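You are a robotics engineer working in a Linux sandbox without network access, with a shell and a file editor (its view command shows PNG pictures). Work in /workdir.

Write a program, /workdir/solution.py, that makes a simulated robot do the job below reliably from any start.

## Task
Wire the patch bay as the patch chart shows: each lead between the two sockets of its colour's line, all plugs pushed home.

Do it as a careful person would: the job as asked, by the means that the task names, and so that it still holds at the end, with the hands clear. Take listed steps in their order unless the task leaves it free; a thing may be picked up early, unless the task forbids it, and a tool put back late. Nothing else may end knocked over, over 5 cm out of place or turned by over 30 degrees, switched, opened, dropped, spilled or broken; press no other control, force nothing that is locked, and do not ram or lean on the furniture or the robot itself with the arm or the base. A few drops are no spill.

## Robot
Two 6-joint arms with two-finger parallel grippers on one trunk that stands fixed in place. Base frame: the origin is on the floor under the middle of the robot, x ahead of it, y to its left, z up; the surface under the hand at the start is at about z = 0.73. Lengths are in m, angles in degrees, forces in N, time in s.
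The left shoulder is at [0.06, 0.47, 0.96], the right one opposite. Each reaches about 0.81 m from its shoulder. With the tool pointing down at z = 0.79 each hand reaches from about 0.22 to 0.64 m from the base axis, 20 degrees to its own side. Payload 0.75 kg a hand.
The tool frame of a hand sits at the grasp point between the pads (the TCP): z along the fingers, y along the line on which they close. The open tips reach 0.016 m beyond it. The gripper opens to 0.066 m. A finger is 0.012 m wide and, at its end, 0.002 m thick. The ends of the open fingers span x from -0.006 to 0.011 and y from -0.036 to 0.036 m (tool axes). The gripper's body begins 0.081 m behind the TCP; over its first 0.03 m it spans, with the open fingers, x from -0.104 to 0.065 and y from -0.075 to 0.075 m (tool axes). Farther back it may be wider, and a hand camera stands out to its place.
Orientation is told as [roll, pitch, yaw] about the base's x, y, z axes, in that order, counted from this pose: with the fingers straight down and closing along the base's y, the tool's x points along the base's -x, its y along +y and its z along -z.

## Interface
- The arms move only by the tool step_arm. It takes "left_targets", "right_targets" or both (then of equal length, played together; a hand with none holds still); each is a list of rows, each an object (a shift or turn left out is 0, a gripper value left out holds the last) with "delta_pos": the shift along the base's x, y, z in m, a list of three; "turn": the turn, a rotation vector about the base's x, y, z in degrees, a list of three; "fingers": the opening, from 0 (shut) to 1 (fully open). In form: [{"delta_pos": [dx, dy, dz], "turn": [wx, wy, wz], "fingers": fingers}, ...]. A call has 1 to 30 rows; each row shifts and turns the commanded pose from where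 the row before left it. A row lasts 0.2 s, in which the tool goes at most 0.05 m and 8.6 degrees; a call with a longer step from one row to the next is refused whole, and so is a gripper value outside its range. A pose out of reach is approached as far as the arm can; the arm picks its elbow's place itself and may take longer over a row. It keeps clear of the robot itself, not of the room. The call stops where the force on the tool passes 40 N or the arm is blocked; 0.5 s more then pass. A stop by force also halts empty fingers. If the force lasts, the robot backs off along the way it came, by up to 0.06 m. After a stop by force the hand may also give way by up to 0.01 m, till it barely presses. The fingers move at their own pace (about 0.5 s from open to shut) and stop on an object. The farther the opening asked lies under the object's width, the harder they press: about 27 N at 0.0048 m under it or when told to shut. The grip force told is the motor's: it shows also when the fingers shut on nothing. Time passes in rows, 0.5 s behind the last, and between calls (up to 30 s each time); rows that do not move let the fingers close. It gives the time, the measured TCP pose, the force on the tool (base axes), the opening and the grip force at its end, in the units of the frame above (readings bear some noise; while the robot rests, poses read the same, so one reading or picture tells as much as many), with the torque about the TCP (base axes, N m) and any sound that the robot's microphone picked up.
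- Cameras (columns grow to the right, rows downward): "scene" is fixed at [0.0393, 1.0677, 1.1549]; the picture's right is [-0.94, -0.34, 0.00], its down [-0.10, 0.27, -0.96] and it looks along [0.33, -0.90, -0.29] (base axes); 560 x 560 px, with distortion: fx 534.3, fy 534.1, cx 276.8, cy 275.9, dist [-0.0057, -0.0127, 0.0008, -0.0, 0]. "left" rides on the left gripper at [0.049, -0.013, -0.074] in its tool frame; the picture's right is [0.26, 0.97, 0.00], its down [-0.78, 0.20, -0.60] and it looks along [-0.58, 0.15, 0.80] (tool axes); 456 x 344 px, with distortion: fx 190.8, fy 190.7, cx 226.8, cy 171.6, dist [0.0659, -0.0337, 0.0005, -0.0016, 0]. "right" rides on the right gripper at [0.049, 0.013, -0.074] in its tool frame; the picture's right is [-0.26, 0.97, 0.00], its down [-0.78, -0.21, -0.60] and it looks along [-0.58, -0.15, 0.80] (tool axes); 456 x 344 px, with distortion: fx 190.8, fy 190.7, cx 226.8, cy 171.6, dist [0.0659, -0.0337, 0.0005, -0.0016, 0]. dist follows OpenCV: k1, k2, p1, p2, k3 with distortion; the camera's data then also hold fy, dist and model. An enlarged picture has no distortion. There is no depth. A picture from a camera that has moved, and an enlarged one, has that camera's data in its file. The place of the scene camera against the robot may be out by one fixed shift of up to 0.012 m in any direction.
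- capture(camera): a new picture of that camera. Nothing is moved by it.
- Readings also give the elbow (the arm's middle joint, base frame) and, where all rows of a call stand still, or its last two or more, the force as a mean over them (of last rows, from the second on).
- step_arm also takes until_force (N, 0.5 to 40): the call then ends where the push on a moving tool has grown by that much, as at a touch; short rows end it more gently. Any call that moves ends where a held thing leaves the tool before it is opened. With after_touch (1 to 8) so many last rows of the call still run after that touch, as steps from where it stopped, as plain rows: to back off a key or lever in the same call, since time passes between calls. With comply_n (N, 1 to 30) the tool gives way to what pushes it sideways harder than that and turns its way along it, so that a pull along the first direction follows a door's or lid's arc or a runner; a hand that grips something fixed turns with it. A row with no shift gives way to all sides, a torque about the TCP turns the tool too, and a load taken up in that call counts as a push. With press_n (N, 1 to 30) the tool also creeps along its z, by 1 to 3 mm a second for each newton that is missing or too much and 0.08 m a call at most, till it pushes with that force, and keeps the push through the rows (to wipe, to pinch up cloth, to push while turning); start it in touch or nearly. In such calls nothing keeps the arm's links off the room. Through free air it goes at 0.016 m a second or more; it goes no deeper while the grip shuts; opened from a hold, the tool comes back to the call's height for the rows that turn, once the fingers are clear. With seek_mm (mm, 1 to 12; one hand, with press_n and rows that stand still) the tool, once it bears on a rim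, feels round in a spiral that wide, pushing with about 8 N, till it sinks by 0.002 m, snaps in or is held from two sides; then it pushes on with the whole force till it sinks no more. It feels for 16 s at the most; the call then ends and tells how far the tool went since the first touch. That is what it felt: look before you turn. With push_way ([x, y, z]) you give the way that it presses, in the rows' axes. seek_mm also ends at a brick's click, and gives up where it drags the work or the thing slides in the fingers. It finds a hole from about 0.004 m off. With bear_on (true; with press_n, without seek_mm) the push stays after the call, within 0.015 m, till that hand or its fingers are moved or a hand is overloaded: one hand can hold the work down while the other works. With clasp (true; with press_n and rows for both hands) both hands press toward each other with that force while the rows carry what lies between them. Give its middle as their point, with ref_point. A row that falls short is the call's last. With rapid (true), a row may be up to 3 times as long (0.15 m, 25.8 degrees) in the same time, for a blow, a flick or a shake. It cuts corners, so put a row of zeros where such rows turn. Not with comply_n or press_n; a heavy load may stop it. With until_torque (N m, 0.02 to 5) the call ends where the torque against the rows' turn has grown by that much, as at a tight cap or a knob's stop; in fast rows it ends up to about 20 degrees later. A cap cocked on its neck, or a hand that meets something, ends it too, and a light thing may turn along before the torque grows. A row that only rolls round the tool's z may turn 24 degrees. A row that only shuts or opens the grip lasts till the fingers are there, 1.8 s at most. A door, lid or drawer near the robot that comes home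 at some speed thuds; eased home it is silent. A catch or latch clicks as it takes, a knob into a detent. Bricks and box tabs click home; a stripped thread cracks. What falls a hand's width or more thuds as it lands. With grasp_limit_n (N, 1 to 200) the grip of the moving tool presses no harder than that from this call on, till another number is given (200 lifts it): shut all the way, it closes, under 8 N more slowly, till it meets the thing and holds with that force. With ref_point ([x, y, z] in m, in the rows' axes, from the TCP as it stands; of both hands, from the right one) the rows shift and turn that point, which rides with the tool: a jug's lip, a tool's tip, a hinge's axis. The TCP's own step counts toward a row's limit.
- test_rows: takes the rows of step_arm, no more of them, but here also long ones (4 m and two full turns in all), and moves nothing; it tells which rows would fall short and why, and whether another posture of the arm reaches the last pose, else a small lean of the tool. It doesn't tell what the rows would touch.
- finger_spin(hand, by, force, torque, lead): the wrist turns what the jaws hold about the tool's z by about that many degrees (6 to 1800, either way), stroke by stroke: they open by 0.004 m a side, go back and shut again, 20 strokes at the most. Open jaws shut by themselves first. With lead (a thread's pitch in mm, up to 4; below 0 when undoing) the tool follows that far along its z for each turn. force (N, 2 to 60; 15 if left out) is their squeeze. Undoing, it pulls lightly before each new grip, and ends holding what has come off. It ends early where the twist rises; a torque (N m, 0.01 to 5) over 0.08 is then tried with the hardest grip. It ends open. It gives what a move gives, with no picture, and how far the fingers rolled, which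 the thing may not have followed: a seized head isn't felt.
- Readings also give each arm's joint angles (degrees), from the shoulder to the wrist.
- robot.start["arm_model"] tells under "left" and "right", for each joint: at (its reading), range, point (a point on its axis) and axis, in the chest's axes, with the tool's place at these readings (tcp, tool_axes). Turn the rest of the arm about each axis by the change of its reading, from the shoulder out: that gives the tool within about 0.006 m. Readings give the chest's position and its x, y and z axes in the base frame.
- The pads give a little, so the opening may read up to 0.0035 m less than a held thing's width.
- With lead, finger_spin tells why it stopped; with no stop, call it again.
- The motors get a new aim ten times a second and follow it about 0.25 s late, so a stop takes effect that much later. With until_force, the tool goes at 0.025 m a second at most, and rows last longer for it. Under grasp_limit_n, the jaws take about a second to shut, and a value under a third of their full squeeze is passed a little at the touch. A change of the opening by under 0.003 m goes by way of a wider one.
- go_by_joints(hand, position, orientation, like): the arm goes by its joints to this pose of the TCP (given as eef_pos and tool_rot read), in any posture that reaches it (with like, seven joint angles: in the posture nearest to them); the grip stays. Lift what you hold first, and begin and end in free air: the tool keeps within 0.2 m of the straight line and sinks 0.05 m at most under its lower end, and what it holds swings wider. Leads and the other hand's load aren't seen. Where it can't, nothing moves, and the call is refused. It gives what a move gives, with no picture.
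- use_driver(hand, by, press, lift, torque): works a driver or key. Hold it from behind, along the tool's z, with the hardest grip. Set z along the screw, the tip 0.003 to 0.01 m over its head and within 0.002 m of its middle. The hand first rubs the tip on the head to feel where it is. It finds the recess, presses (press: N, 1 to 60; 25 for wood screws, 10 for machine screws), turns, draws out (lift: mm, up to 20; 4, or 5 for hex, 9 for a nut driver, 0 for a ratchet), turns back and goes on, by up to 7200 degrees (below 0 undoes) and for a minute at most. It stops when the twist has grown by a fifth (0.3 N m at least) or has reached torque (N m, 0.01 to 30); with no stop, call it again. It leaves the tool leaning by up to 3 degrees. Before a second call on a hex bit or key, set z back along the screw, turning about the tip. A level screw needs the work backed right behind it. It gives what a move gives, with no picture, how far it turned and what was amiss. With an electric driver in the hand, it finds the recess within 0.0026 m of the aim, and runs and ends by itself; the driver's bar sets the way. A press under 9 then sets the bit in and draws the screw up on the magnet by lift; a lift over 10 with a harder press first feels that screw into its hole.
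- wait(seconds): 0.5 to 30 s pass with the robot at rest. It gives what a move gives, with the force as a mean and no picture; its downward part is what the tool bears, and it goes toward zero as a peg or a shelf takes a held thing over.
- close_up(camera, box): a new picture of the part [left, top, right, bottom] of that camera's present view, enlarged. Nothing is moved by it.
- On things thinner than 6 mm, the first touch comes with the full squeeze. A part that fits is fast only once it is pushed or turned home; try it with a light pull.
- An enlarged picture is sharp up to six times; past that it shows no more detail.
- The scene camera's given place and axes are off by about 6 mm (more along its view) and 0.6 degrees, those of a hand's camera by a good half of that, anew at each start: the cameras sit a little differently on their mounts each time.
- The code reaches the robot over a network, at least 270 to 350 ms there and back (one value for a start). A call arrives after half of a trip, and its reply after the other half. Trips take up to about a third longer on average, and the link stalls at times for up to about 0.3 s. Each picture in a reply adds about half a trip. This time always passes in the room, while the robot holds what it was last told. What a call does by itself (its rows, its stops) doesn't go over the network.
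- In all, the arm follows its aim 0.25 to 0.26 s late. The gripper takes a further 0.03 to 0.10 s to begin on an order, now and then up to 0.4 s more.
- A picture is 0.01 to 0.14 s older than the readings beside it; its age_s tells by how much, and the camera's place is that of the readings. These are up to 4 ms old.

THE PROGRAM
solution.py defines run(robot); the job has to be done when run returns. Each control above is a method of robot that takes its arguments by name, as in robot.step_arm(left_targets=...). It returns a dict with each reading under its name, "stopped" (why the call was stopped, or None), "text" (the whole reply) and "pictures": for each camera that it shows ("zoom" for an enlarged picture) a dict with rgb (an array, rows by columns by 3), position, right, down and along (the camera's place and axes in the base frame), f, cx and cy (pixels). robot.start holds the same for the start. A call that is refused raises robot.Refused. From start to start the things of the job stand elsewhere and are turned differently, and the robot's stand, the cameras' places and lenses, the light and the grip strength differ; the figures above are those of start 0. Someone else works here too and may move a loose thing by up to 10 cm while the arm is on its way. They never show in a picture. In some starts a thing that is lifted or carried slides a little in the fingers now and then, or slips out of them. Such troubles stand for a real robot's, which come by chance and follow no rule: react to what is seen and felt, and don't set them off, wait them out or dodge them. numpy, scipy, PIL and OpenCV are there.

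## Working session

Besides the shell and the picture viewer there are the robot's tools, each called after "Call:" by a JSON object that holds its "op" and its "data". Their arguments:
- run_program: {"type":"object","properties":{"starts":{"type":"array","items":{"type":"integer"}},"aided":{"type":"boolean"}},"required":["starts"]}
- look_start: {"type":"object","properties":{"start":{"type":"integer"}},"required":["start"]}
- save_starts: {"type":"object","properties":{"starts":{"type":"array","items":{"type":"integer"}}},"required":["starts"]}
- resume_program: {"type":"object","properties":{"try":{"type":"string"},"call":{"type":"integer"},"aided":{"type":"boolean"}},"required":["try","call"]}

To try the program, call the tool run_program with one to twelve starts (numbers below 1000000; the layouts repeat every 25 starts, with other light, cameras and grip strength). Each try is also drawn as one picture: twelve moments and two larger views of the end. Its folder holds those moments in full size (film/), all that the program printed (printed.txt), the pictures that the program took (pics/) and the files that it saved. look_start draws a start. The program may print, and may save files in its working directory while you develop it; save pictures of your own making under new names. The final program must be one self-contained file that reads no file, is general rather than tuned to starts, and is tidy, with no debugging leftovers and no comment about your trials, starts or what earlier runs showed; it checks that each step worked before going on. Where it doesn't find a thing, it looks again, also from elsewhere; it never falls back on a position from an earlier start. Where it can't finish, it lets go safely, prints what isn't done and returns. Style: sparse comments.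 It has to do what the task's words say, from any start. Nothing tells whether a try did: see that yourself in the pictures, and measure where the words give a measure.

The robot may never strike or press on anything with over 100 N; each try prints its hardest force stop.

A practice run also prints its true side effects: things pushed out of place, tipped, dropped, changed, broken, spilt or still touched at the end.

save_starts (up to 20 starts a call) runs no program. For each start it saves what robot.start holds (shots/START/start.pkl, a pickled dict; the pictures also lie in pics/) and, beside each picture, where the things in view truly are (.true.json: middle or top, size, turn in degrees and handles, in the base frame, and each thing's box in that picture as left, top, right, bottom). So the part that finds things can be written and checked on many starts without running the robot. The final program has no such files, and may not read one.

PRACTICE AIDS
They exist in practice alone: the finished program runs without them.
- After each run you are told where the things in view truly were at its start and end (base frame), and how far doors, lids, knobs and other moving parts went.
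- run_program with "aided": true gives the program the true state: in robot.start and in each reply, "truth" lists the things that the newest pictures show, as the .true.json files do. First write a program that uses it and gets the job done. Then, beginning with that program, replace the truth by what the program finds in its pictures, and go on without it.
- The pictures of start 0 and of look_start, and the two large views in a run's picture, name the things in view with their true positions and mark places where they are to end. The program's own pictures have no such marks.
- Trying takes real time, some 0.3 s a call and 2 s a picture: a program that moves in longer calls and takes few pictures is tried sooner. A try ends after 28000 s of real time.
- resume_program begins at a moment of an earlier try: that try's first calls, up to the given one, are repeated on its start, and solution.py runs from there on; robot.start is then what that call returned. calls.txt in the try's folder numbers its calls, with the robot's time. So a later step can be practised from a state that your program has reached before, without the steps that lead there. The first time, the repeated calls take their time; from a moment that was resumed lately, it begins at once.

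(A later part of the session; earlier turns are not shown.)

```bash
cd /workdir && cat src/a_arm.py src/dev_rec.py src/x_full.py src/x_short.py
```

```text
"""Wires a patch bay as its chart shows: lower row first, then the upper row."""
import collections
import contextlib
import functools
import itertools
import re

import cv2
import numpy as np
from scipy.optimize import least_squares
from scipy.spatial.transform import Rotation

X, Y, Z = np.eye(3)
DEG = np.pi / 180
TABLE = 0.73
OPEN = 0.066
DOWN = np.diag([-1.0, 1.0, -1.0])


class Trouble(Exception):
    """A step did not work."""


def unit(v):
    return v / np.linalg.norm(v, axis=-1, keepdims=True)


def rot(v):
    return cv2.Rodrigues(np.asarray(v, float))[0]


def rotvec(R):
    return Rotation.from_matrix(R).as_rotvec()


def pose(R, p):
    T = np.eye(4)
    T[:3, :3], T[:3, 3] = R, p
    return T


def inv(T):
    return pose(T[:3, :3].T, -T[:3, :3].T @ T[:3, 3])


def apply(T, p):
    return np.asarray(p) @ T[:3, :3].T + T[:3, 3]


def shifted(T, d):
    return pose(T[:3, :3], T[:3, 3] + d)


def aimed(yaw=0.0, pitch=0.0, roll=0.0):
    """Tool facing yaw, its fingers swung forward by pitch and to the left by roll (degrees)."""
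    return rot(Z * yaw * DEG) @ rot(X * roll * DEG) @ rot(-Y * pitch * DEG) @ DOWN


def heading(v):
    return np.arctan2(v[1], v[0]) / DEG


def wrapped(angle):
    return (angle + 180) % 360 - 180


def level(yaw):
    """Level directions with these headings."""
    yaw = np.multiply(yaw, DEG)
    return np.stack([np.cos(yaw), np.sin(yaw), 0 * yaw], -1)


def lattice(*axes):
    return np.array(list(itertools.product(*axes)), float)


# ---------------------------------------------------------------- arms

class Arm:
    """Kinematics of one arm, the errors of its readings, and its motion."""

    JOINTS = [0, 1, 3, 4, 5, 6]
    PLAY = np.array([0.27, 0.58, 0.40, 0.05, 0.05, 0.03]) * DEG
    STIFFNESS = np.array([50.0, 150, 190, 60, 100, 50])
    # Spread of the errors: joint zeros, bending under weight, turn and shift of the camera.
    SPREAD = np.r_[np.array([1, 0.7, 0.7, 2.5, 1.5, 2.5]) * DEG, np.array([1, 1.5, 4, 4]) * DEG,
                   [0.35 * DEG] * 3, [0.003] * 3]

    def __init__(self, rig, side):
        self.rig, self.side = rig, side
        self.sign = 1 if side == "left" else -1
        model = rig.state["arm_model"][side]
        chest = np.array(rig.state["chest position"])
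        self.axes = unit(np.array(model["axis"])[self.JOINTS])
        self.points = np.array(model["point"])[self.JOINTS] + chest
        self.at = np.array(model["at"])[self.JOINTS] * DEG
        self.limits = np.array(model["range"])[self.JOINTS] * DEG
        self.home = pose(rot(rotvec(np.array(model["tool_axes"]).T)), model["tcp"] + chest)
        self.wrist = apply(inv(self.home), self.points[4])
        self.shoulder = self.points[1]
        picture = rig.state["pictures"][side]
        self.lens = {k: v for k, v in picture.items() if k != "rgb"}
        self.size = picture["rgb"].shape[1::-1]
        self.mount = inv(self.home) @ camera_pose(picture)
        self.errors = np.zeros(len(self.SPREAD))
        self.white, self.levels = np.full(3, 160.0), []
        self.q, self.aim, self.doubt = self.at.copy(), self.at.copy(), 1.0
        self.held = None

    @property
    def opening(self):
        return float(self.read("opening"))

    def read(self, name):
        return np.array(self.rig.state[f"{self.side}_{name}"])

    def chain(self, q):
        """Joint axes, points on them and the tool's pose."""
        R, t = np.eye(3), np.zeros(3)
        axes, points = np.empty((6, 3)), np.empty((6, 3))
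        for j, (a, p) in enumerate(zip(self.axes, self.points)):
            axes[j], points[j] = R @ a, R @ p + t
            R = R @ rot(a * (q[j] - self.at[j]))
            t = points[j] - R @ p
        return axes, points, pose(R, t) @ self.home

    def fk(self, q):
        return self.chain(q)[2]

    def levers(self, q):
        axes, points, T = self.chain(q)
        r = apply(T, [0, 0, -0.12]) - points
        return r[:, 0] * axes[:, 1] - r[:, 1] * axes[:, 0]

    def bend(self, levers, errors):
        return errors[:6] + np.r_[0, errors[6:10], 0] * levers

    def true(self, q):
        return self.fk(q + self.bend(self.levers(q), self.errors))

    @property
    def tool(self):
        return self.true(self.q)

    def eye(self, errors=None):
        """The camera's pose in the tool frame."""
        e = self.errors if errors is None else errors
        return pose(self.mount[:3, :3] @ rot(e[10:13]), self.mount[:3, 3] + e[13:16])

    def ik(self, T):
        """Joint angles with the elbow up and the wrist bent down, or None."""
        w = apply(T, self.wrist) - self.shoulder
        upper, fore = self.points[2] - self.shoulder, self.points[4] - self.points[2]
        a, b, c = (np.linalg.norm(v) for v in (upper, fore, w))
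        if not abs(a - b) + 0.02 < c < a + b - 1e-4:
            return None
        out = np.cross(self.axes[1], Z)
        rise = np.arctan2(w[2], np.hypot(*w[:2]))
        d1 = np.arctan2(upper[2], upper @ out) - rise - np.arccos((a * a + c * c - b * b) / (2 * a * c))
        d2 = np.arctan2(fore[2], fore @ out) - rise + np.arccos((b * b + c * c - a * a) / (2 * b * c)) - d1
        q = self.at + [(heading(w) - heading(out)) * DEG * self.axes[0][2], d1, d2, 0, 0, 0]
        q[3:5] = 0
        axes, _, straight = self.chain(q)
        ahead, side = straight[:3, 2], axes[4]
        z = T[:3, 2]
        q[4] = np.arccos(np.clip(ahead @ z, -1, 1))
        hinge = np.cross(ahead, z)
        q[3] = np.arctan2(np.cross(side, hinge) @ axes[3], side @ hinge)
        axes, _, near = self.chain(q)
        q[5] += np.arctan2(np.cross(near[:3, 0], T[:3, 0]) @ axes[5], near[:3, 0] @ T[:3, 0])
        return self.refine((q + np.pi) % (2 * np.pi) - np.pi, T, 1)

    def refine(self, q, T, steps=3):
        for _ in range(steps):
            axes, points, now = self.chain(q)
            J = np.c_[np.cross(axes, now[:3, 3] - points), 0.2 * axes].T
            miss = np.r_[T[:3, 3] - now[:3, 3], 0.2 * rotvec(T[:3, :3] @ now[:3, :3].T)]
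            q = q + np.linalg.solve(J.T @ J + 1e-7 * np.eye(6), J.T @ miss)
        return q

    def solve(self, T):
        """Joint readings at which the tool truly has this pose, or None."""
        q = self.ik(T)
        if q is None:
            return None
        return q - self.bend(self.levers(q - self.errors[:6]), self.errors)

    def margin(self, T):
        """Degrees left to the nearest joint stop or singular posture."""
        q = self.solve(T)
        if q is None:
            return -90.0
        room = np.minimum(q - self.limits[:, 0], self.limits[:, 1] - q) / DEG
        return min(room.min() - 3, (q[2] / DEG - 30) / 2, q[4] / DEG - 10, 100 - abs(q[3]) / DEG)

    def update(self):
        R = Rotation.from_euler("xyz", self.read("tool_rot"), degrees=True).as_matrix() @ DOWN
        q = self.read("joint angles")[self.JOINTS] * DEG
        self.q = self.refine(q, pose(R, self.read("eef_pos")), 2)

    def plan(self, start, targets, step, turn):
        """Joint readings, row by row, along straight lines through the targets."""
        path = [start]
        for T in targets:
            q0, q1 = path[-1], self.solve(T)
            if q1 is None:
                raise Trouble(f"the {self.side} hand cannot reach {T[:3, 3].round(3)}")
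            A, B = self.fk(q0), self.fk(q1)
            angle = max(np.linalg.norm(rotvec(B[:3, :3] @ A[:3, :3].T)), 0.7 * np.abs(q1 - q0).max()) / DEG
            n = int(max(np.linalg.norm(B[:3, 3] - A[:3, 3]) / step, angle / turn)) + 1
            for t in np.arange(1, n + 1) / n:
                q = q0 + t * (q1 - q0)
                if angle < 60:
                    R = rot(t * rotvec(B[:3, :3] @ A[:3, :3].T)) @ A[:3, :3]
                else:
                    R = self.fk(q)[:3, :3]
                line = self.ik(pose(R, A[:3, 3] + t * (B[:3, 3] - A[:3, 3])))
                good = line is not None and line[2] > 24 * DEG and np.abs(line - q).max() < 60 * DEG
                path.append(line if good else q)
        return path

    def aims(self, path):
        """Commands that lead the joints along a path, taking up their friction play as they reverse."""
        play, aims = np.clip(self.aim - path[0], -self.PLAY, self.PLAY), []
        for q0, q1 in zip(path, path[1:]):
            play = np.clip(play + 8 * (q1 - q0), -self.PLAY, self.PLAY)
            aims.append(q1 + play)
        return aims

    def steer(self, aims, fingers=None, **options):
        rows, poses = [], [self.fk(q) for q in [self.aim, *aims]]
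        for A, B in zip(poses, poses[1:]):
            shift, turn = B[:3, 3] - A[:3, 3], rotvec(B[:3, :3] @ A[:3, :3].T) / DEG
            n = int(max(np.linalg.norm(shift) / 0.049, np.linalg.norm(turn) / 8.5)) + 1
            rows += [{"delta_pos": (shift / n).tolist(), "turn": (turn / n).tolist()} for _ in range(n)]
        if fingers is not None:
            rows[0]["fingers"] = min(fingers / OPEN, 1.0)
        self.aim = aims[-1]
        return self.send(rows, **options)

    def send(self, rows, **options):
        for k in range(0, len(rows), 30):
            reply = self.rig.call("step_arm", **{self.side + "_targets": rows[k:k + 30]}, **options)
            if reply["stopped"]:
                self.aim, self.doubt = self.q.copy(), 1.0
                break
        return reply

    def move(self, *targets, step=0.035, turn=7.5, **options):
        """A move through free air, from which the arm learns how its joints trail their commands."""
        path = self.plan(self.q, targets, step, turn)
        aims = self.aims(path)
        reply = self.steer(aims, **options)
        if not reply["stopped"]:
            lag, span = self.aim - self.q, np.abs(path[-1] - path[0]).max()
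            play = aims[-1] - path[-1] if span > 5 * DEG else np.clip(lag, -self.PLAY, self.PLAY)
            # The wrist strays anew with every move, so only a part of its miss is worth correcting.
            self.doubt += 0.02 + (span / (15 * DEG)) ** 2
            self.aim = self.q + play + (lag - play) * np.r_[0, 0, 0, 1, 1, 1] / (1 + self.doubt)
            self.doubt /= 1 + self.doubt
        return reply

    def haul(self, *targets, **options):
        """A move with a lead in the fingers, which is taken back if the lead is caught somewhere."""
        start = self.tool
        stopped = self.move(*targets, **options)["stopped"]
        miss = np.linalg.norm((self.tool - targets[-1])[:3, 3])
        if miss > 0.009: log('haul miss', miss * 1000, self.read('force'))  # dev
        if stopped or miss > 0.02 or miss > 0.012 and np.linalg.norm(self.read("force")) > 26:
            if not stopped:
                self.move(*targets[-2::-1], start, **options)
            raise Trouble(f"the {self.side} hand was held back")

    def give(self, point, force):
        """How far the joints yield when this point of the tool exerts a force."""
        axes, points, T = self.chain(self.q)
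        return np.cross(axes, apply(T, point) - points) @ force / self.STIFFNESS

    def grip(self, width, limit=200):
        return self.send([{"fingers": min(width / OPEN, 1.0)}], grasp_limit_n=limit)


# ---------------------------------------------------------------- pictures

def camera_pose(picture):
    R = np.array([picture["right"], picture["down"], picture["along"]]).T
    return pose(rot(rotvec(R)), picture["position"])


class View:
    """A picture of a hand camera, with the arm's posture when it was taken."""

    def __init__(self, arm, picture):
        self.arm, self.rgb, self.lens = arm, picture["rgb"], picture
        # The arm may have settled a little since its last reading.
        read = arm.fk(arm.q)
        self.q = arm.q = arm.refine(arm.q, shifted(read, picture["position"] - (read @ arm.mount)[:3, 3]), 1)
        self.levers = arm.levers(self.q)
        self.swing = inv(arm.fk(self.q) @ arm.mount) @ camera_pose(picture)
        self.place()

    def place(self):
        self.pose = self.arm.true(self.q) @ self.arm.eye() @ self.swing
        self.in_tool = self.arm.eye() @ pose(self.swing[:3, :3], 0)
        self.tool = self.pose @ inv(self.in_tool)

    def shades(self):
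        return shades(self)

    def soft(self):
        return cv2.GaussianBlur(np.sqrt(self.rgb.astype(np.float32) + 5), (0, 0), 0.8)

    def project(self, points, camera=None):
        return pixels(self.lens, apply(inv(self.pose if camera is None else camera), points))

    def rays(self, px):
        """Directions in the camera's frame."""
        lens = self.lens
        K = np.array([[lens["f"], 0, lens["cx"]], [0, lens.get("fy", lens["f"]), lens["cy"]], [0, 0, 1]])
        xy = cv2.undistortPoints(np.reshape(px, (-1, 1, 2)).astype(float), K, lens.get("dist"))[:, 0]
        return unit(np.c_[xy, np.ones(len(xy))])

    def inside(self, px, margin=0):
        h, w = self.rgb.shape[:2]
        return ((px >= margin) & (px <= [w - 1 - margin, h - 1 - margin])).all(-1)


def pixels(lens, c):
    z = np.maximum(c[..., 2], 1e-3)
    x, y = c[..., 0] / z, c[..., 1] / z
    if lens.get("dist") is not None:
        k1, k2, p1, p2, k3 = lens["dist"]
        r2 = np.minimum(x * x + y * y, 3.0)
        g = 1 + r2 * (k1 + r2 * (k2 + r2 * k3))
        x, y = x * g + 2 * p1 * x * y + p2 * (r2 + 2 * x * x), y * g + p1 * (r2 + 2 * y * y) + 2 * p2 * x * y
    return np.stack([lens["f"] * x + lens["cx"], lens.get("fy", lens["f"]) * y + lens["cy"]], -1)


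def sample(image, px):
    px = np.asarray(px, np.float32)
    grid = px.reshape(-1, px.shape[-2], 2)
    out = cv2.remap(image, grid[..., 0], grid[..., 1], cv2.INTER_LINEAR, borderMode=cv2.BORDER_REPLICATE)
    return out.reshape(px.shape[:-1] + image.shape[2:])


class Rig:
    """The robot and its latest readings."""

    def __init__(self, robot):
        self.robot, self.state = robot, dict(robot.start)
        self.arms = [Arm(self, "left"), Arm(self, "right")]
        self.sounds = []

    def call(self, name, **arguments):
        reply = getattr(self.robot, name)(**arguments)
        self.sounds += re.findall("snap|pop", reply.get("heard") or "")
        if "left_eef_pos" in reply:
            self.state.update(reply)
            for arm in self.arms:
                arm.update()
        return reply

    def look(self, arm, points=None, border=8):
        """The whole view, or a close-up round these points."""
        if points is None:
            return View(arm, self.call("capture", camera=arm.side)["pictures"][arm.side])
        px = pixels(arm.lens, apply(inv(arm.tool @ arm.eye()), points))
        size = np.array(arm.size)
        low, high = np.clip(px.min(0) - border, 0, size), np.clip(px.max(0) + border, 0, size)
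        span = size * np.clip(((high - low) / size).max(), 1 / 6, 1)
        corner = np.clip((low + high - span) / 2, 0, size - span)
        box = [int(round(v)) for v in (*corner, *(corner + span))]
        return View(arm, self.call("close_up", camera=arm.side, box=box)["pictures"]["zoom"])


# ---------------------------------------------------------------- development recorder
import pickle as _pickle, time as _time, traceback as _tb
np.set_printoptions(precision=4,suppress=True,linewidth=200)
_LOG=None; _REC=None
def log(*a):
    global _LOG
    if _LOG is None: _LOG=open('log.txt','w')
    print(f'[{_REC.n} t={_REC.t}]',*a,file=_LOG,flush=True)
def note(tag,**kw): _REC.note(tag,**kw)
class Recorder:
    def __init__(self, robot, name='rec.pkl'):
        global _REC
        _REC=self; self.t=0
        self._r=robot; self.start=robot.start; self.Refused=robot.Refused; self.n=0
        self.f=open(name,'wb'); self._put('start',{},robot.start); self.t0=_time.time()
    def _put(self,name,args,r):
        r=dict(r)
        if 'pictures' in r:
            r['pictures']={k:{**{a:b for a,b in p.items() if a!='rgb'},'png':cv2.imencode('.png',p['rgb'])[1].tobytes()} for k,p in r['pictures'].items()}
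        _pickle.dump((name,args,r),self.f); self.f.flush()
    def note(self,tag,**kw):
        _pickle.dump(('note',tag,kw),self.f); self.f.flush()
    def __getattr__(self,name):
        def f(**kw):
            r=getattr(self._r,name)(**kw); self.n+=1; self.t=r.get('time',self.t)
            self._put(name,kw,r)
            extra=[l for l in r['text'].split('\n') if l and 'stops so far' not in l and not l.startswith(('left_','right_','chest','time','taken','truth')) and 'allow' not in l and 'of its own' not in l and not l.startswith(('stops so far','stopped in','stops'))]
            if extra or r['stopped']: log('  ',name,r['stopped'],extra)
            return r
        return f
np.set_printoptions(precision=3,suppress=True,linewidth=250)
LIMIT=2600
_run=run; _report=Job.report
def _rep(job):
    with job.safely(): job.overlook()
    log('HOME',sorted(job.home),'setbacks',dict(job.setbacks))
    _report(job)
Job.report=_rep
def run(robot):
    try: _run(Recorder(robot))
    except Exception: log(_tb.format_exc()); raise
np.set_printoptions(precision=3,suppress=True,linewidth=250)
LIMIT=430
_run=run; _report=Job.report
def _rep(job):
    with job.safely(): job.overlook()
    log('HOME',sorted(job.home),'setbacks',dict(job.setbacks))
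    _report(job)
Job.report=_rep
def run(robot):
    try: _run(Recorder(robot))
    except Exception: log(_tb.format_exc()); raise
```

```bash
cd /workdir && cat src/c_bay.py src/e_room.py src/h_insert.py
```

```text
# ---------------------------------------------------------------- the bay

SOCKETS = np.array([[0, (3.5 - column) * 0.033, (row - 0.5) * 0.040] for row in range(2) for column in range(8)])
PANEL_HEIGHT = TABLE + 0.0555


def nut_pattern(cell):
    y, z = np.abs(np.meshgrid(*[np.arange(-0.0088, 0.00881, cell)] * 2))
    pattern = np.where(np.maximum(z, z / 2 + y * 0.866) < 0.007, 0.62, 1.0)
    pattern[np.hypot(y, z) < 0.0037] = 0.15
    return cv2.GaussianBlur(pattern.astype(np.float32), (0, 0), 0.0005 / cell)


class Bay:
    """The panel's place, fitted together with both arms' errors to all sightings of its sockets.

    Its frame lies amid the sockets, with x into the panel and z up.
    """

    JITTER = np.r_[[0.12 * DEG] * 3, [0.0003] * 3]

    def __init__(self, rig):
        self.rig, self.sightings, self.place = rig, [], None

    @property
    def pose(self):
        return pose(rot(Z * self.place[3]), self.place[:3])

    def socket(self, index):
        return apply(self.pose, SOCKETS[index])

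    def mouth(self, index):
        return self.pose @ pose(np.eye(3), SOCKETS[index])

    def recognise(self, view):
        """Takes in a view that shows all sixteen sockets; tells whether it does."""
        for grid in find_grids(view):
            rays = view.rays(grid)
            flat = rays[:, :2] / rays[:, 2:]
            _, turn, shift = cv2.solvePnP(SOCKETS, flat, np.eye(3), None, flags=cv2.SOLVEPNP_SQPNP)
            seen = pose(rot(turn), shift[:, 0])
            T = view.pose @ seen
            miss = np.abs(view.project(SOCKETS, inv(seen)) - grid).max()
            if miss < 2.5 and T[2, 2] > 0.96 and T[0, 0] > 0.7 and abs(T[2, 3] - PANEL_HEIGHT) < 0.05:
                if self.place is None:
                    self.place = np.r_[T[:3, 3], heading(T[:3, 0]) * DEG]
                blank = apply(T, SOCKETS + [0, 0.0135, 0])
                view.arm.white = np.median(sample(view.rgb, view.project(blank)), 0) + 3.0
                return self.learn(view, T @ inv(self.pose))
        return False

    def empty_sockets(self, view, panel):
        """Numbers and pixels of the empty sockets in view."""
        cell = 0.0004
        y, z = np.meshgrid(np.arange(-0.145, 0.145, cell), np.arange(-0.045, 0.045, cell))
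        px = view.project(apply(panel, np.dstack([0 * y, y, z])))
        pattern = nut_pattern(cell)
        half = len(pattern) // 2
        fit = cv2.matchTemplate(sample(view.rgb.mean(2).astype(np.float32), px), pattern, cv2.TM_CCOEFF_NORMED)
        whole = cv2.erode(view.inside(px).astype(np.uint8), np.ones_like(pattern, np.uint8))[half:-half, half:-half]
        peaks = (fit == cv2.dilate(fit, np.ones((15, 15)))) & (fit > 0.8) & (whole > 0)
        found = {}
        for v, u in np.argwhere(peaks[1:-1, 1:-1]) + 1:
            tops = [(a - c) / (2 * (a + c - 2 * b) - 1e-9) for a, b, c in (fit[v, u - 1:u + 2], fit[v - 1:v + 2, u])]
            spot = np.r_[0, [y[0, 0], z[0, 0]] + cell * (np.add([u, v], tops) + half)]
            off = np.linalg.norm(SOCKETS - spot, axis=1)
            if off.min() < 0.014 and fit[v, u] > found.get(off.argmin(), [0])[0]:
                found[off.argmin()] = fit[v, u], view.project(apply(panel, spot))
        return np.array(list(found), int), np.array([px for _, px in found.values()])

    def linearise(self, view, index, px):
        """Misses in pixels, and their slopes along the arm's errors and the bay's place."""
        arm, points = view.arm, self.socket(index)
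        view.place()
        axes, pivots, _ = arm.chain(view.q + arm.bend(view.levers, arm.errors))
        R, t = view.pose[:3, :3], view.pose[:3, 3]

        def about(axes, pivots):
            return np.cross(axes, points[:, None] - pivots)

        def along(axes):
            return np.tile(axes, (len(points), 1, 1))

        joints = about(axes, pivots)
        moves = np.concatenate([-joints, -joints[:, 1:5] * view.levers[1:5, None], -about(R.T, t),
                                -along(view.tool[:3, :3].T), along(np.eye(3)), about(Z, self.place[:3])], 1) @ R
        c, rays = (points - t) @ R, view.rays(px)
        flat = c[:, :2] / c[:, 2:]
        slopes = (moves[..., :2] - flat[:, None] * moves[..., 2:]) / c[:, None, 2:]
        f = view.lens["f"]
        return f * (rays[:, :2] / rays[:, 2:] - flat).ravel(), f * slopes.transpose(0, 2, 1).reshape(2 * len(c), -1)

    def match(self, view, guess=np.eye(4)):
        """The empty sockets in view, without those that disagree with the rest."""
        index, px = self.empty_sockets(view, guess @ self.pose)
        while len(index):
            miss, slopes = self.linearise(view, index, px)
            J = slopes[:, 10:16] * 20 * self.JITTER
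            rest = miss - J @ np.linalg.solve(J.T @ J + 0.1 * np.eye(6), J.T @ miss)
            rest = np.hypot(rest[::2], rest[1::2])
            if rest.max() < view.lens["f"] * 0.005:
                break
            index, px = np.delete(index, rest.argmax()), np.delete(px, rest.argmax(), 0)
        return index, px

    def learn(self, view, guess=np.eye(4)):
        """Adds a view to the fit; tells whether it shows any socket."""
        index, px = self.match(view, guess)
        if len(index):
            self.sightings.append((view, index, px))
            self.fit()
        return len(index) > 0

    def follow(self, view, slide=0.002):
        """Updates the place of the bay, which may slide on the table; gives the empty sockets in view."""
        index, px = self.match(view)
        if len(index):
            miss, slopes = self.linearise(view, index, px)
            spread = np.r_[2 * self.JITTER, slide, slide, 0, slide / 0.19]
            J = slopes[:, 10:] * spread
            step = spread * np.linalg.solve(J.T @ J + 0.2 * np.eye(10), J.T @ miss)
            self.place = self.place + step[6:]
            log('follow', index, step[6:9] * 1000, step[9] / DEG)
        return index

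    def relocate(self, view, filled):
        """Finds the bay by its holes and plugs if it has been pulled far from its place; tells whether it has."""
        def score(moves):
            turned = level((self.place[3] + moves[:, 2]) / DEG)
            origins = self.place[:3] + moves * [1, 1, 0]

            def shade(name, k, *spots):
                points = laid_out(SOCKETS[k, :2] + spots, origins, turned) + SOCKETS[k, 2] * Z
                px = view.project(points).transpose(1, 0, 2)
                return (view.inside(px) * sample(view.shades[name], px)).mean(0)

            return sum(shade(filled[k], k, (-0.006, 0), (-0.015, 0), (-0.024, 0)) if k in filled
                       else shade("black", k, (0, 0)) * shade("white", k, (0, -0.012), (0, 0.012))
                       for k in range(len(SOCKETS)))

        shifts = lattice(np.arange(-0.1, 0.05, 0.003), np.arange(-0.1, 0.1, 0.003))
        sets = [np.c_[shifts, np.full(len(shifts), turn * DEG)] for turn in np.arange(-30, 31, 2)]
        start = max((moves[score(moves).argmax()] for moves in sets), key=lambda move: score(move[None])[0])
        (best, fit), (_, staying) = (climb(score, move, [0.002, 0.002, DEG], 2) for move in (start, np.zeros(3)))
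        log('relocate', best * [1000, 1000, 1 / DEG], round(fit, 1), round(staying, 1))
        if fit < max(staying + 1, 7):
            return False
        self.place = self.place + np.insert(best, 2, 0)
        return True

    def find_hole(self, view, index):
        """The pose of a socket's mouth from a view between the fingers, or None."""
        angles = np.arange(0, 360, 15) * DEG
        ring = np.c_[0 * angles, np.cos(angles), np.sin(angles)]
        grey = np.log(cv2.GaussianBlur(view.rgb.mean(2).astype(np.float32) + 8, (0, 0), 0.7))

        def contrast(offsets, inner, outer):
            centres = SOCKETS[index] + np.c_[np.zeros(len(offsets)), offsets]
            a, b = (sample(grey, view.project(apply(self.pose, centres[:, None] + r * ring))) for r in (inner, outer))
            return np.sort(np.minimum(b - a, 1.0), axis=1)[:, 6:].mean(1)

        grid = lattice(*[np.arange(-0.005, 0.0051, 0.0005)] * 2)
        start = grid[contrast(grid, 0.0029, 0.0047).argmax()]
        best, score = climb(lambda offsets: contrast(offsets, 0.0033, 0.0039), start, [0.0003] * 2, 3)
        log('hole', best * 1000, round(score, 2))
        return self.mouth(index) @ pose(np.eye(3), np.r_[0, best]) if score > 0.4 else None

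    def fit(self):
        left, right = self.rig.arms
        n = len(Arm.SPREAD)
        spread = np.r_[Arm.SPREAD, Arm.SPREAD, 1, 1, 0.001, 1]
        for _ in range(6):
            now = np.r_[left.errors, right.errors, self.place]
            prior = np.r_[np.zeros(2 * n), self.place[:2], PANEL_HEIGHT, self.place[3]]
            H, g = np.diag(spread ** -2.0), (prior - now) / spread ** 2
            for view, index, px in self.sightings:
                miss, slopes = self.linearise(view, index, px)
                jitter = slopes[:, 10:16] * self.JITTER
                weighted = np.linalg.solve(jitter @ jitter.T + 0.1 * np.eye(len(miss)), slopes).T
                own = np.r_[np.arange(n) + n * (view.arm is right), 2 * n + np.arange(4)]
                H[np.ix_(own, own)] += weighted @ slopes
                g[own] += weighted @ miss
            step = np.linalg.solve(H, g)
            left.errors, right.errors, self.place = np.split(now + step, [n, 2 * n])
            if np.abs(step).max() < 3e-4:
                break


# ---------------------------------------------------------------- free space

FINGERTIP = np.array([0.003, 0, 0.016])


def hand_balls(opening):
    """Balls (x, y, z, radius in the tool frame) that stand for the hand and wrist."""
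    w = opening / 2
    pairs = [(0.003, w + 0.002, 0.008, 0.006), (0.002, w + 0.005, -0.01, 0.010), (0, w + 0.011, -0.035, 0.016),
             (0, w + 0.016, -0.06, 0.022), (0, 0.055, -0.1, 0.028), (0, 0.02, -0.1, 0.028)]
    singles = [(0.052, 0, -0.075, 0.024), (-0.08, 0, -0.125, 0.032), (-0.04, 0, -0.14, 0.025),
               (0, 0, -0.145, 0.036), (0, 0, -0.2, 0.042)]
    return np.array(singles + [(x, s * y, z, r) for x, y, z, r in pairs for s in (1, -1)])


def box_gap(points, low, high):
    out = np.maximum(np.subtract(low, points), points - high)
    return np.linalg.norm(np.maximum(out, 0), axis=-1) + np.minimum(out.max(-1), 0)


def rod_gap(points, a, b):
    t = np.clip((points - a) @ (b - a) / ((b - a) @ (b - a)), 0, 1)
    return np.linalg.norm(points - a - t[..., None] * (b - a), axis=-1)


class Room:
    """What the hands must keep clear of, apart from the table top."""

    def __init__(self, rig, bay):
        self.rig, self.bay = rig, bay
        self.chart, self.edge, self.filled, self.spare_side = None, 0, {}, 0
        # The point of the table where the panel stood at first; the bay may slide, the room does not.
        self.middle = None

    def gap(self, points, plugs=True):
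        """Distances to the bay, its plugs, the chart, the wall with what hangs on it, the shelf and the stand."""
        x, y, _ = self.middle
        gaps = [box_gap(apply(inv(self.bay.pose), points), [-0.004, -0.15, -1], [0.15, 0.15, 0.057]),
                box_gap(points, [x + 0.095, -1, 0.92], [2, y - 0.07, 2]),
                box_gap(points, [x + 0.095, -1, 1.04], [2, 1, 2]),
                box_gap(points, [-1, -1, 0.775], [0.172, 1, 0.835]),
                box_gap(points, [x - 0.065, -2, 0], [2, y - 0.595, 2]),
                x + 0.21 - points[..., 0]]
        gaps += [rod_gap(points, arm.shoulder, arm.shoulder - 0.1 * Z) - 0.09 for arm in self.rig.arms]
        if plugs:
            gaps.append(self.plug_gap(points))
        if self.chart is not None:
            gaps.append(box_gap(apply(inv(self.chart), points), [-0.006, -0.215, -0.3], [0.3, 0.215, 0.11]))
        return np.min(gaps, axis=0)

    def plug_gap(self, points):
        local = apply(inv(self.bay.pose), points)
        gaps = [rod_gap(local, SOCKETS[k], SOCKETS[k] - 0.045 * X) - RADIUS for k in self.filled]
        return np.min([np.ones(local.shape[:-1]), *gaps], axis=0)

    def table_mask(self, view):
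        """Which pixels of a view show the table top rather than the floor, the bay or the chart."""
        h, w = view.rgb.shape[:2]
        eye, rays = view.pose[:3, 3], view.rays(lattice(np.arange(1.5, w, 4), np.arange(1.5, h, 4))) @ view.pose[:3, :3].T
        points = eye + (TABLE + np.linspace(0.002, 0.112, 12)[:, None, None] - eye[2]) * rays / np.minimum(rays[:, 2:], -0.01)
        x, y, _ = (points[0] - [self.edge, self.middle[1], 0]).T
        free = (self.gap(points, plugs=False).min(0) > 0.001) & (x > 0.003) & (np.abs(y) < 0.58)
        return cv2.resize(np.uint8(free).reshape(-(-w // 4), -1).T, (w, h), interpolation=cv2.INTER_NEAREST)

    def hazard(self, outlines):
        """The cost of laying things down with these outlines, near the table's edges or an obstacle."""
        x, y = outlines[..., 0] - self.edge, outlines[..., 1] - self.middle[1]
        off = (x < 0.012) | (np.abs(y) > 0.565) | (self.gap(outlines, plugs=False) < 0.012)
        return 1000.0 * off.any(1) + 15 * ramp(x.min(1), 0.032, 0.012)

    def work_area(self, points, border=0):
        """How urgently the plugged leads need the table at these points, from 0 to 1."""
        x, y, _ = np.moveaxis(apply(inv(self.bay.pose), points), -1, 0)
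        inside = (x < border + 0.005) & (np.abs(y) < 0.275 + border)
        return inside * np.where(self.spare_side * y > 0.1 + border, 0.04, 1)

    def clearance(self, T, opening, plugs=True):
        balls = hand_balls(opening)
        return (self.gap(apply(T, balls[:, :3]), plugs) - balls[:, 3]).min()

    def allows(self, arm, T, opening, clearance=0.008, margin=1):
        return arm.margin(T) > margin and self.clearance(T, opening) > clearance

    def route(self, arm, q, goal, opening, held=None):
        """Poses that lead from these joint readings to the goal through free air."""
        start, balls = arm.true(q), hand_balls(opening)
        if held is not None:
            balls = np.r_[balls, np.c_[held.at(np.array([TAIL, SHOULDER, TIP])), [0.005] * 3]]

        def room(T):
            points = apply(T, balls[:, :3])
            return (np.minimum(self.gap(points), points[:, 2] - TABLE - 0.02) - balls[:, 3]).min()

        def drawn_back(T, height, back):
            x, y, z = T[:3, 3]
            return pose(T[:3, :3], [max(min(x, self.bay.place[0] - back), min(x, 0.29)), y, max(z, height)])

        wanted, best = min(0.02, room(start) - 0.003, room(goal) - 0.003), (-1, None)
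        detours = [(0.8, -1), (0.8, 0), (0.8, 0.11), (0.84, 0.11), (0.84, 0.16), (0.88, 0.13), (0.93, 0.13)]
        ways = [[]] + [[drawn_back(T, *detour) for T in ends]
                       for detour in detours for ends in ([goal], [start], [start, goal])]
        for way in ways:
            if all(arm.margin(T) > 0 for T in way):
                least = min(room(arm.true(q)) for q in arm.plan(q, way + [goal], 0.025, 12))
                if least >= wanted:
                    return way + [goal]
                best = max(best, (least, way), key=lambda b: b[0])
        log('tight route', round(wanted, 3), round(best[0], 3))
        if best[0] < min(wanted, 0.005) - 0.005:
            raise Trouble(f"the {arm.side} hand finds no free way")
        return best[1] + [goal]


# ---------------------------------------------------------------- gripping and plugging in

GAPE, RELEASE, PINCH, HOME = 0.028, 0.022, 0.018, 0.0295
# A cable is carried with so light a squeeze that it slips out rather than pull the bay along.
CABLE_SQUEEZE = 4


def finger_corners(opening):
    return FINGERTIP + lattice((-0.006, 0.006), (-opening / 2, opening / 2), [0])


def grasp_pose(plug, pitch, roll, along=-0.003, opening=2 * RADIUS):
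    """The tool's pose for gripping a plug, with the lowest corner of the fingertips level with its underside."""
    R = aimed(heading(plug.axis), pitch + np.arcsin(plug.axis[2]) / DEG, roll)
    depth = RADIUS - 0.0008 + ((finger_corners(opening) - FINGERTIP) @ R[2]).min()
    return pose(R, plug.at(along) - R @ FINGERTIP - R[:, 2] * depth / R[2, 2])


def pinch_pose(point, yaw, pitch):
    """The tool's pose that has its fingertips at this point."""
    R = aimed(yaw, pitch)
    return pose(R, point - R @ FINGERTIP + 0.004 * abs(R[2, 0]) * Z)


def raised(T, height):
    """The tool's pose drawn up in the plane of its fingers."""
    return shifted(T, height * unit(Z - T[2, 1] * T[:3, 1]))


def pitch_of(held):
    return np.arctan2(held.axis[2], -held.axis[0]) / DEG


def carrying(held, centre, yaw, roll=0, tilt=0):
    """The tool's pose that has the held plug's middle here, and its pin raised by about this tilt."""
    R = aimed(yaw, np.clip(pitch_of(held), -15, 35) + tilt, roll)
    return pose(R, centre - R @ held.centre)


def setting_down(held, plug, roll):
    """The tool's pose that lays the held plug on the table where this one is."""
    T = carrying(held, plug.centre, heading(plug.axis), roll)
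    under = apply(T, held.at(np.array([TAIL, -SHOULDER, SHOULDER, TIP])))[:, 2] - [0.003, RADIUS, RADIUS, 0.003]
    return shifted(T, (TABLE + 0.001 - min(*under, *apply(T, finger_corners(RELEASE))[:, 2])) * Z)


def insertion_pose(held, mouth, roll, tip):
    """The tool's pose that has the held plug's tip at this place in the frame of a socket's mouth."""
    across = unit(np.cross(np.cross(held.axis, Y), held.axis))
    in_tool = pose(np.c_[held.axis, across, np.cross(held.axis, across)], held.at(TIP))
    return mouth @ pose(rot(X * roll * DEG), tip) @ inv(in_tool)


def firm(held):
    """Whether the pads hold enough of the plug's body to push it home."""
    along = (FINGERTIP[0] - held.centre[0]) / held.axis[0]
    return -0.013 < along < 0.007 and held.at(along)[2] < 0.0155 and 8 < pitch_of(held) < 45


class Insertion:
    """Brings a held plug into a socket. Lengths here are in millimetres, in the frame of the socket's mouth."""

    NUDGES = [(0, 0), (0, 0), (0, 0.8), (0, -0.8), (1.2, 0), (-1.2, 0), (0, 1.5), (0, -1.5)]

    def __init__(self, arm, bay, held, socket, roll):
        self.arm, self.bay, self.held, self.socket, self.roll = arm, bay, held, socket, roll
        self.mouth, self.snapped, self.jammed = bay.mouth(socket), False, False

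    def pose(self, *tip):
        return insertion_pose(self.held, self.mouth, self.roll, np.array(tip) / 1000)

    def joints(self, *tip):
        q = self.arm.solve(self.pose(*tip))
        if q is None:
            raise Trouble("the socket is out of reach")
        return q

    @property
    def tip(self):
        return 1000 * apply(inv(self.mouth) @ self.arm.tool, self.held.at(TIP))

    def through(self, tips):
        self.arm.steer(self.arm.aims([self.arm.q] + [self.joints(*tip) for tip in tips]))

    def sight(self, hole=True):
        """Measures anew how the plug sits in the fingers and where the hole is."""
        arm = self.arm
        note('standoff', colour=self.held.colour, held=vars(self.held), sock=self.socket)
        plug = apply(arm.tool, self.held.at(np.array([-0.03, 0.05])))
        view = arm.rig.look(arm, np.r_[plug, apply(self.mouth, [0.008 * Z])])
        held = find_held(view, self.held)
        log('held', round(held.score, 2), held.centre * 1000, round(pitch_of(held), 1), arm.opening)
        if arm.opening < 0.008 or held.score < 0.5:
            raise Trouble("the plug is no longer in the fingers")
        self.held = held
        if not firm(held):
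            raise Trouble("the plug has slid in the fingers")
        mouth = self.bay.find_hole(view, self.socket) if hole else self.mouth
        if mouth is not None:
            self.mouth = mouth
        return mouth is not None

    def enter(self, y, z):
        """Feels the tip into the hole."""
        self.arm.haul(self.pose(-4, y, z), step=0.005)
        log('near', self.tip)
        if abs(self.tip[1] - y) > 2 or abs(self.tip[2] - z) > 1:
            self.arm.move(self.pose(-2.5, y, z), step=0.005)
            log('near', self.tip)
        if np.hypot(*self.tip[1:]) > 7:
            raise Trouble("the plug is held back")
        wobble = [(2.5 + k / 10, y + 2 * np.sin(k * np.pi / 2.5), z + 0.9 * np.sin(k * np.pi / 7.5)) for k in range(16)]
        self.through([(x, y, z) for x in (-1.5, -0.5, 0.5, 1.5)] + wobble)
        log('poke', self.tip)
        trim = np.array([0.0, y, z])
        for _ in range(2):
            if self.tip[0] > 2.5:
                break
            trim[1:] += [y, z] - self.tip[1:]
            self.through([trim / 2 + 2.5 * X, trim + 2.5 * X, trim + 3 * X, trim + 4 * X])
            log('again', self.tip)
        if self.tip[0] > 1.5:
            self.through([(x, 0, 0) for x in (5.5, 7, 8)])
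            log('confirm', self.tip)
        return self.tip[0] > 5 and np.hypot(*self.tip[1:]) < 4

    def push(self):
        """Pushes along the socket, harder only as needed, till the plug snaps home."""
        arm, sounds = self.arm, self.arm.rig.sounds
        force, trim, heard = 0, np.zeros(6), len(sounds)
        for _ in range(16):
            depth = self.tip[0]
            goal, here = self.joints(min(depth + 5, 33), 0, 0), self.joints(depth, 0, 0)
            aim = goal + arm.PLAY * np.sign(goal - here) + arm.give(self.held.centre, force * self.mouth[:3, 0]) + trim
            stopped = arm.steer(np.linspace(arm.aim, aim, 5)[1:])["stopped"]
            log('push', force, self.tip)
            if stopped or "snap" in sounds[heard:] or force >= 20 or self.tip[0] > 33:
                break
            trim += 0.6 * (self.joints(self.tip[0], 0, 0) - arm.q)
            force += 4 * (self.tip[0] - depth < 2.5)
        arm.steer(np.linspace(arm.aim, self.joints(self.tip[0], 0, 0), 5)[1:])
        log('unloaded', self.tip)
        self.snapped = "snap" in sounds[heard:] and self.tip[0] > 24

    def finish(self):
        for _ in range(2):
            self.push()
            if self.snapped:
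                return
            self.sight(hole=False)
            if self.tip[0] > 27.5:
                return
        self.jammed = self.tip[0] < 21
        raise Trouble("the plug does not go home")

    def resume(self):
        self.sight(hole=False)
        self.finish()

    def withdraw(self):
        if self.tip[0] > -22:
            self.through([(x, 0, 0) for x in np.arange(self.tip[0], -22, -4)])
        self.arm.move(self.pose(-30, 0, 35), step=0.012)

    def run(self):
        misses = 0
        for y, z in self.NUDGES:
            self.arm.haul(self.pose(-14, -1.5 * self.arm.sign, 0), step=0.008)
            if not self.sight():
                misses += 1
                if misses > 1:
                    raise Trouble("the socket was not seen")
            elif self.enter(y, z):
                return self.finish()
        raise Trouble("the plug did not find the socket")
```

```bash
cd /workdir && cat t47.py && cat sumlog.py && cat simall.sh && ls runs | tail -5
```

```text
# offline planner check of the new job with recorded overviews
from top import *
import time
X,Y,Z,DEG=C.X,C.Y,C.Z,C.DEG
np.set_printoptions(precision=3)
def mkjob(run,which=0):
    path=f'runs/{run}/rec.pkl'
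    rig,bay,V=replay(C,path); N=[e for e in load(path) if e[0]=='note' and e[1]=='calibrated'][0][2]
    job=C.Job(rig.robot); job.rig=rig; job.arms=rig.arms; job.bay=bay; job.room=C.Room(rig,bay); job.room.chart=N['chart']; job.room.middle=np.r_[N['place'][:2],C.TABLE]; job.plan(N['lines'])
    O=[v for v in V if v.tag=='over']; O=[O[i:i+4] for i in range(0,len(O)-3,4)]
    o=O[0] if which==0 else min(O,key=lambda o:abs(o[-1].n-which))
    bay.place=o[0].kw['place']; job.room.filled=dict(o[0].kw['filled'])
    regs=[C.lattice((-0.26,0.17),np.multiply(ys,s),[0])+[*bay.place[:2],C.TABLE] for s in (1,-1) for ys in ((-0.06,0.29),(0.21,0.58))]
    job.room.edge=C.Table(job.room,list(zip(o,regs))).front_edge(); job.table=C.Table(job.room,list(zip(o,regs))); job.o=o
    return job
class Stop(Exception): pass
def stop(*a,**k): raise Stop
if __name__=='__main__':
  for run in sys.argv[1:]:
    job=mkjob(run); print(run,job.bay.place,job.order,job.spreads)
    job.pinch_up=stop; job.pick=stop; job.search=lambda near=None:[]
    for c in job.order:
        print(' ',c,'takers',[a.side for a in job.takers(c)],'hang',[job.hanging(a,C.nominal_hold(c)) is not None for a in job.arms])
    C.log=lambda *a:print('     ',*a)
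    for c in job.order:
        t=time.time()
        try:
            if c==job.order[0]: job.start_lead(c)
            else: job.shift(job.cable(c),("aside",),job.is_ready,25)
        except Stop: pass
        except C.Trouble as e: print('   !',e)
        print('      t',round(time.time()-t,1))
    C.log=lambda *a:None
import sys,re,glob
for d in sorted(glob.glob(f'runs/{sys.argv[1]}_start*')):
    if len(sys.argv)>2 and d.split('start')[1] not in sys.argv[2:]: continue
    try: L=open(d+'/log.txt')
    except OSError: continue
    print('##',d); line=''
    for l in L:
        m=re.match(r'\[(\d+) t=([\d.]+)\] (.*)',l)
        if not m: continue
        n,t,x=m.groups()
        if x.startswith('====='):
            if line: print(line)
            x=re.sub(r"np.float\d+\((-?\d+)[.\d]*\)",r'\1',x[6:]); x=re.sub(r"array|[(),']",'',x); x=re.sub(r'\s+',' ',x)
            line=f'{n:>4} {float(t):5.0f} '+x.replace('left','L').replace('right','R')+' :'
        elif x.startswith('set down'): line+=' SETDOWN'
        elif x.startswith('poke'): line+=' p'
        elif x.startswith('confirm'): line+='c'
        elif x.startswith('covered'): line+=' ('+x+')'
        elif x.startswith('tight'): line+=' tight'
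        elif 'snap' in x: line+=' snap'
        elif 'pop' in x: line+=' POP'
        elif 'thud' in x: line+=' THUD'
        elif x.startswith('seated'): line+=' seat'+re.sub(r'\s+',' ',x[x.index('['):])
        elif x.startswith('TROUBLE'): line+=' !'+x[8:].replace('the ','').replace('<run_path>.Trouble: ','')
        elif x.startswith('  ') and 'step_arm' in x and 'None' not in x[:20]: line+=' STOP('+x[11:45].strip()+')'
        elif x.startswith('HOME'): line+='\n'+x[x.index('setb'):]
    print(line)
export OMP_NUM_THREADS=1 OPENBLAS_NUM_THREADS=1
python3 sim.py 25 33 34 35 41 42 44 46 47 > /tmp/a.txt 2>&1 &
python3 sim.py 49 1 13 2 4 6 14 20 > /tmp/b.txt 2>&1; wait
cat /tmp/a.txt /tmp/b.txt | sed "s/'//g; s/PLUG/>/g"
016_start42
016_start44
016_start46
016_start47
016_start49
```

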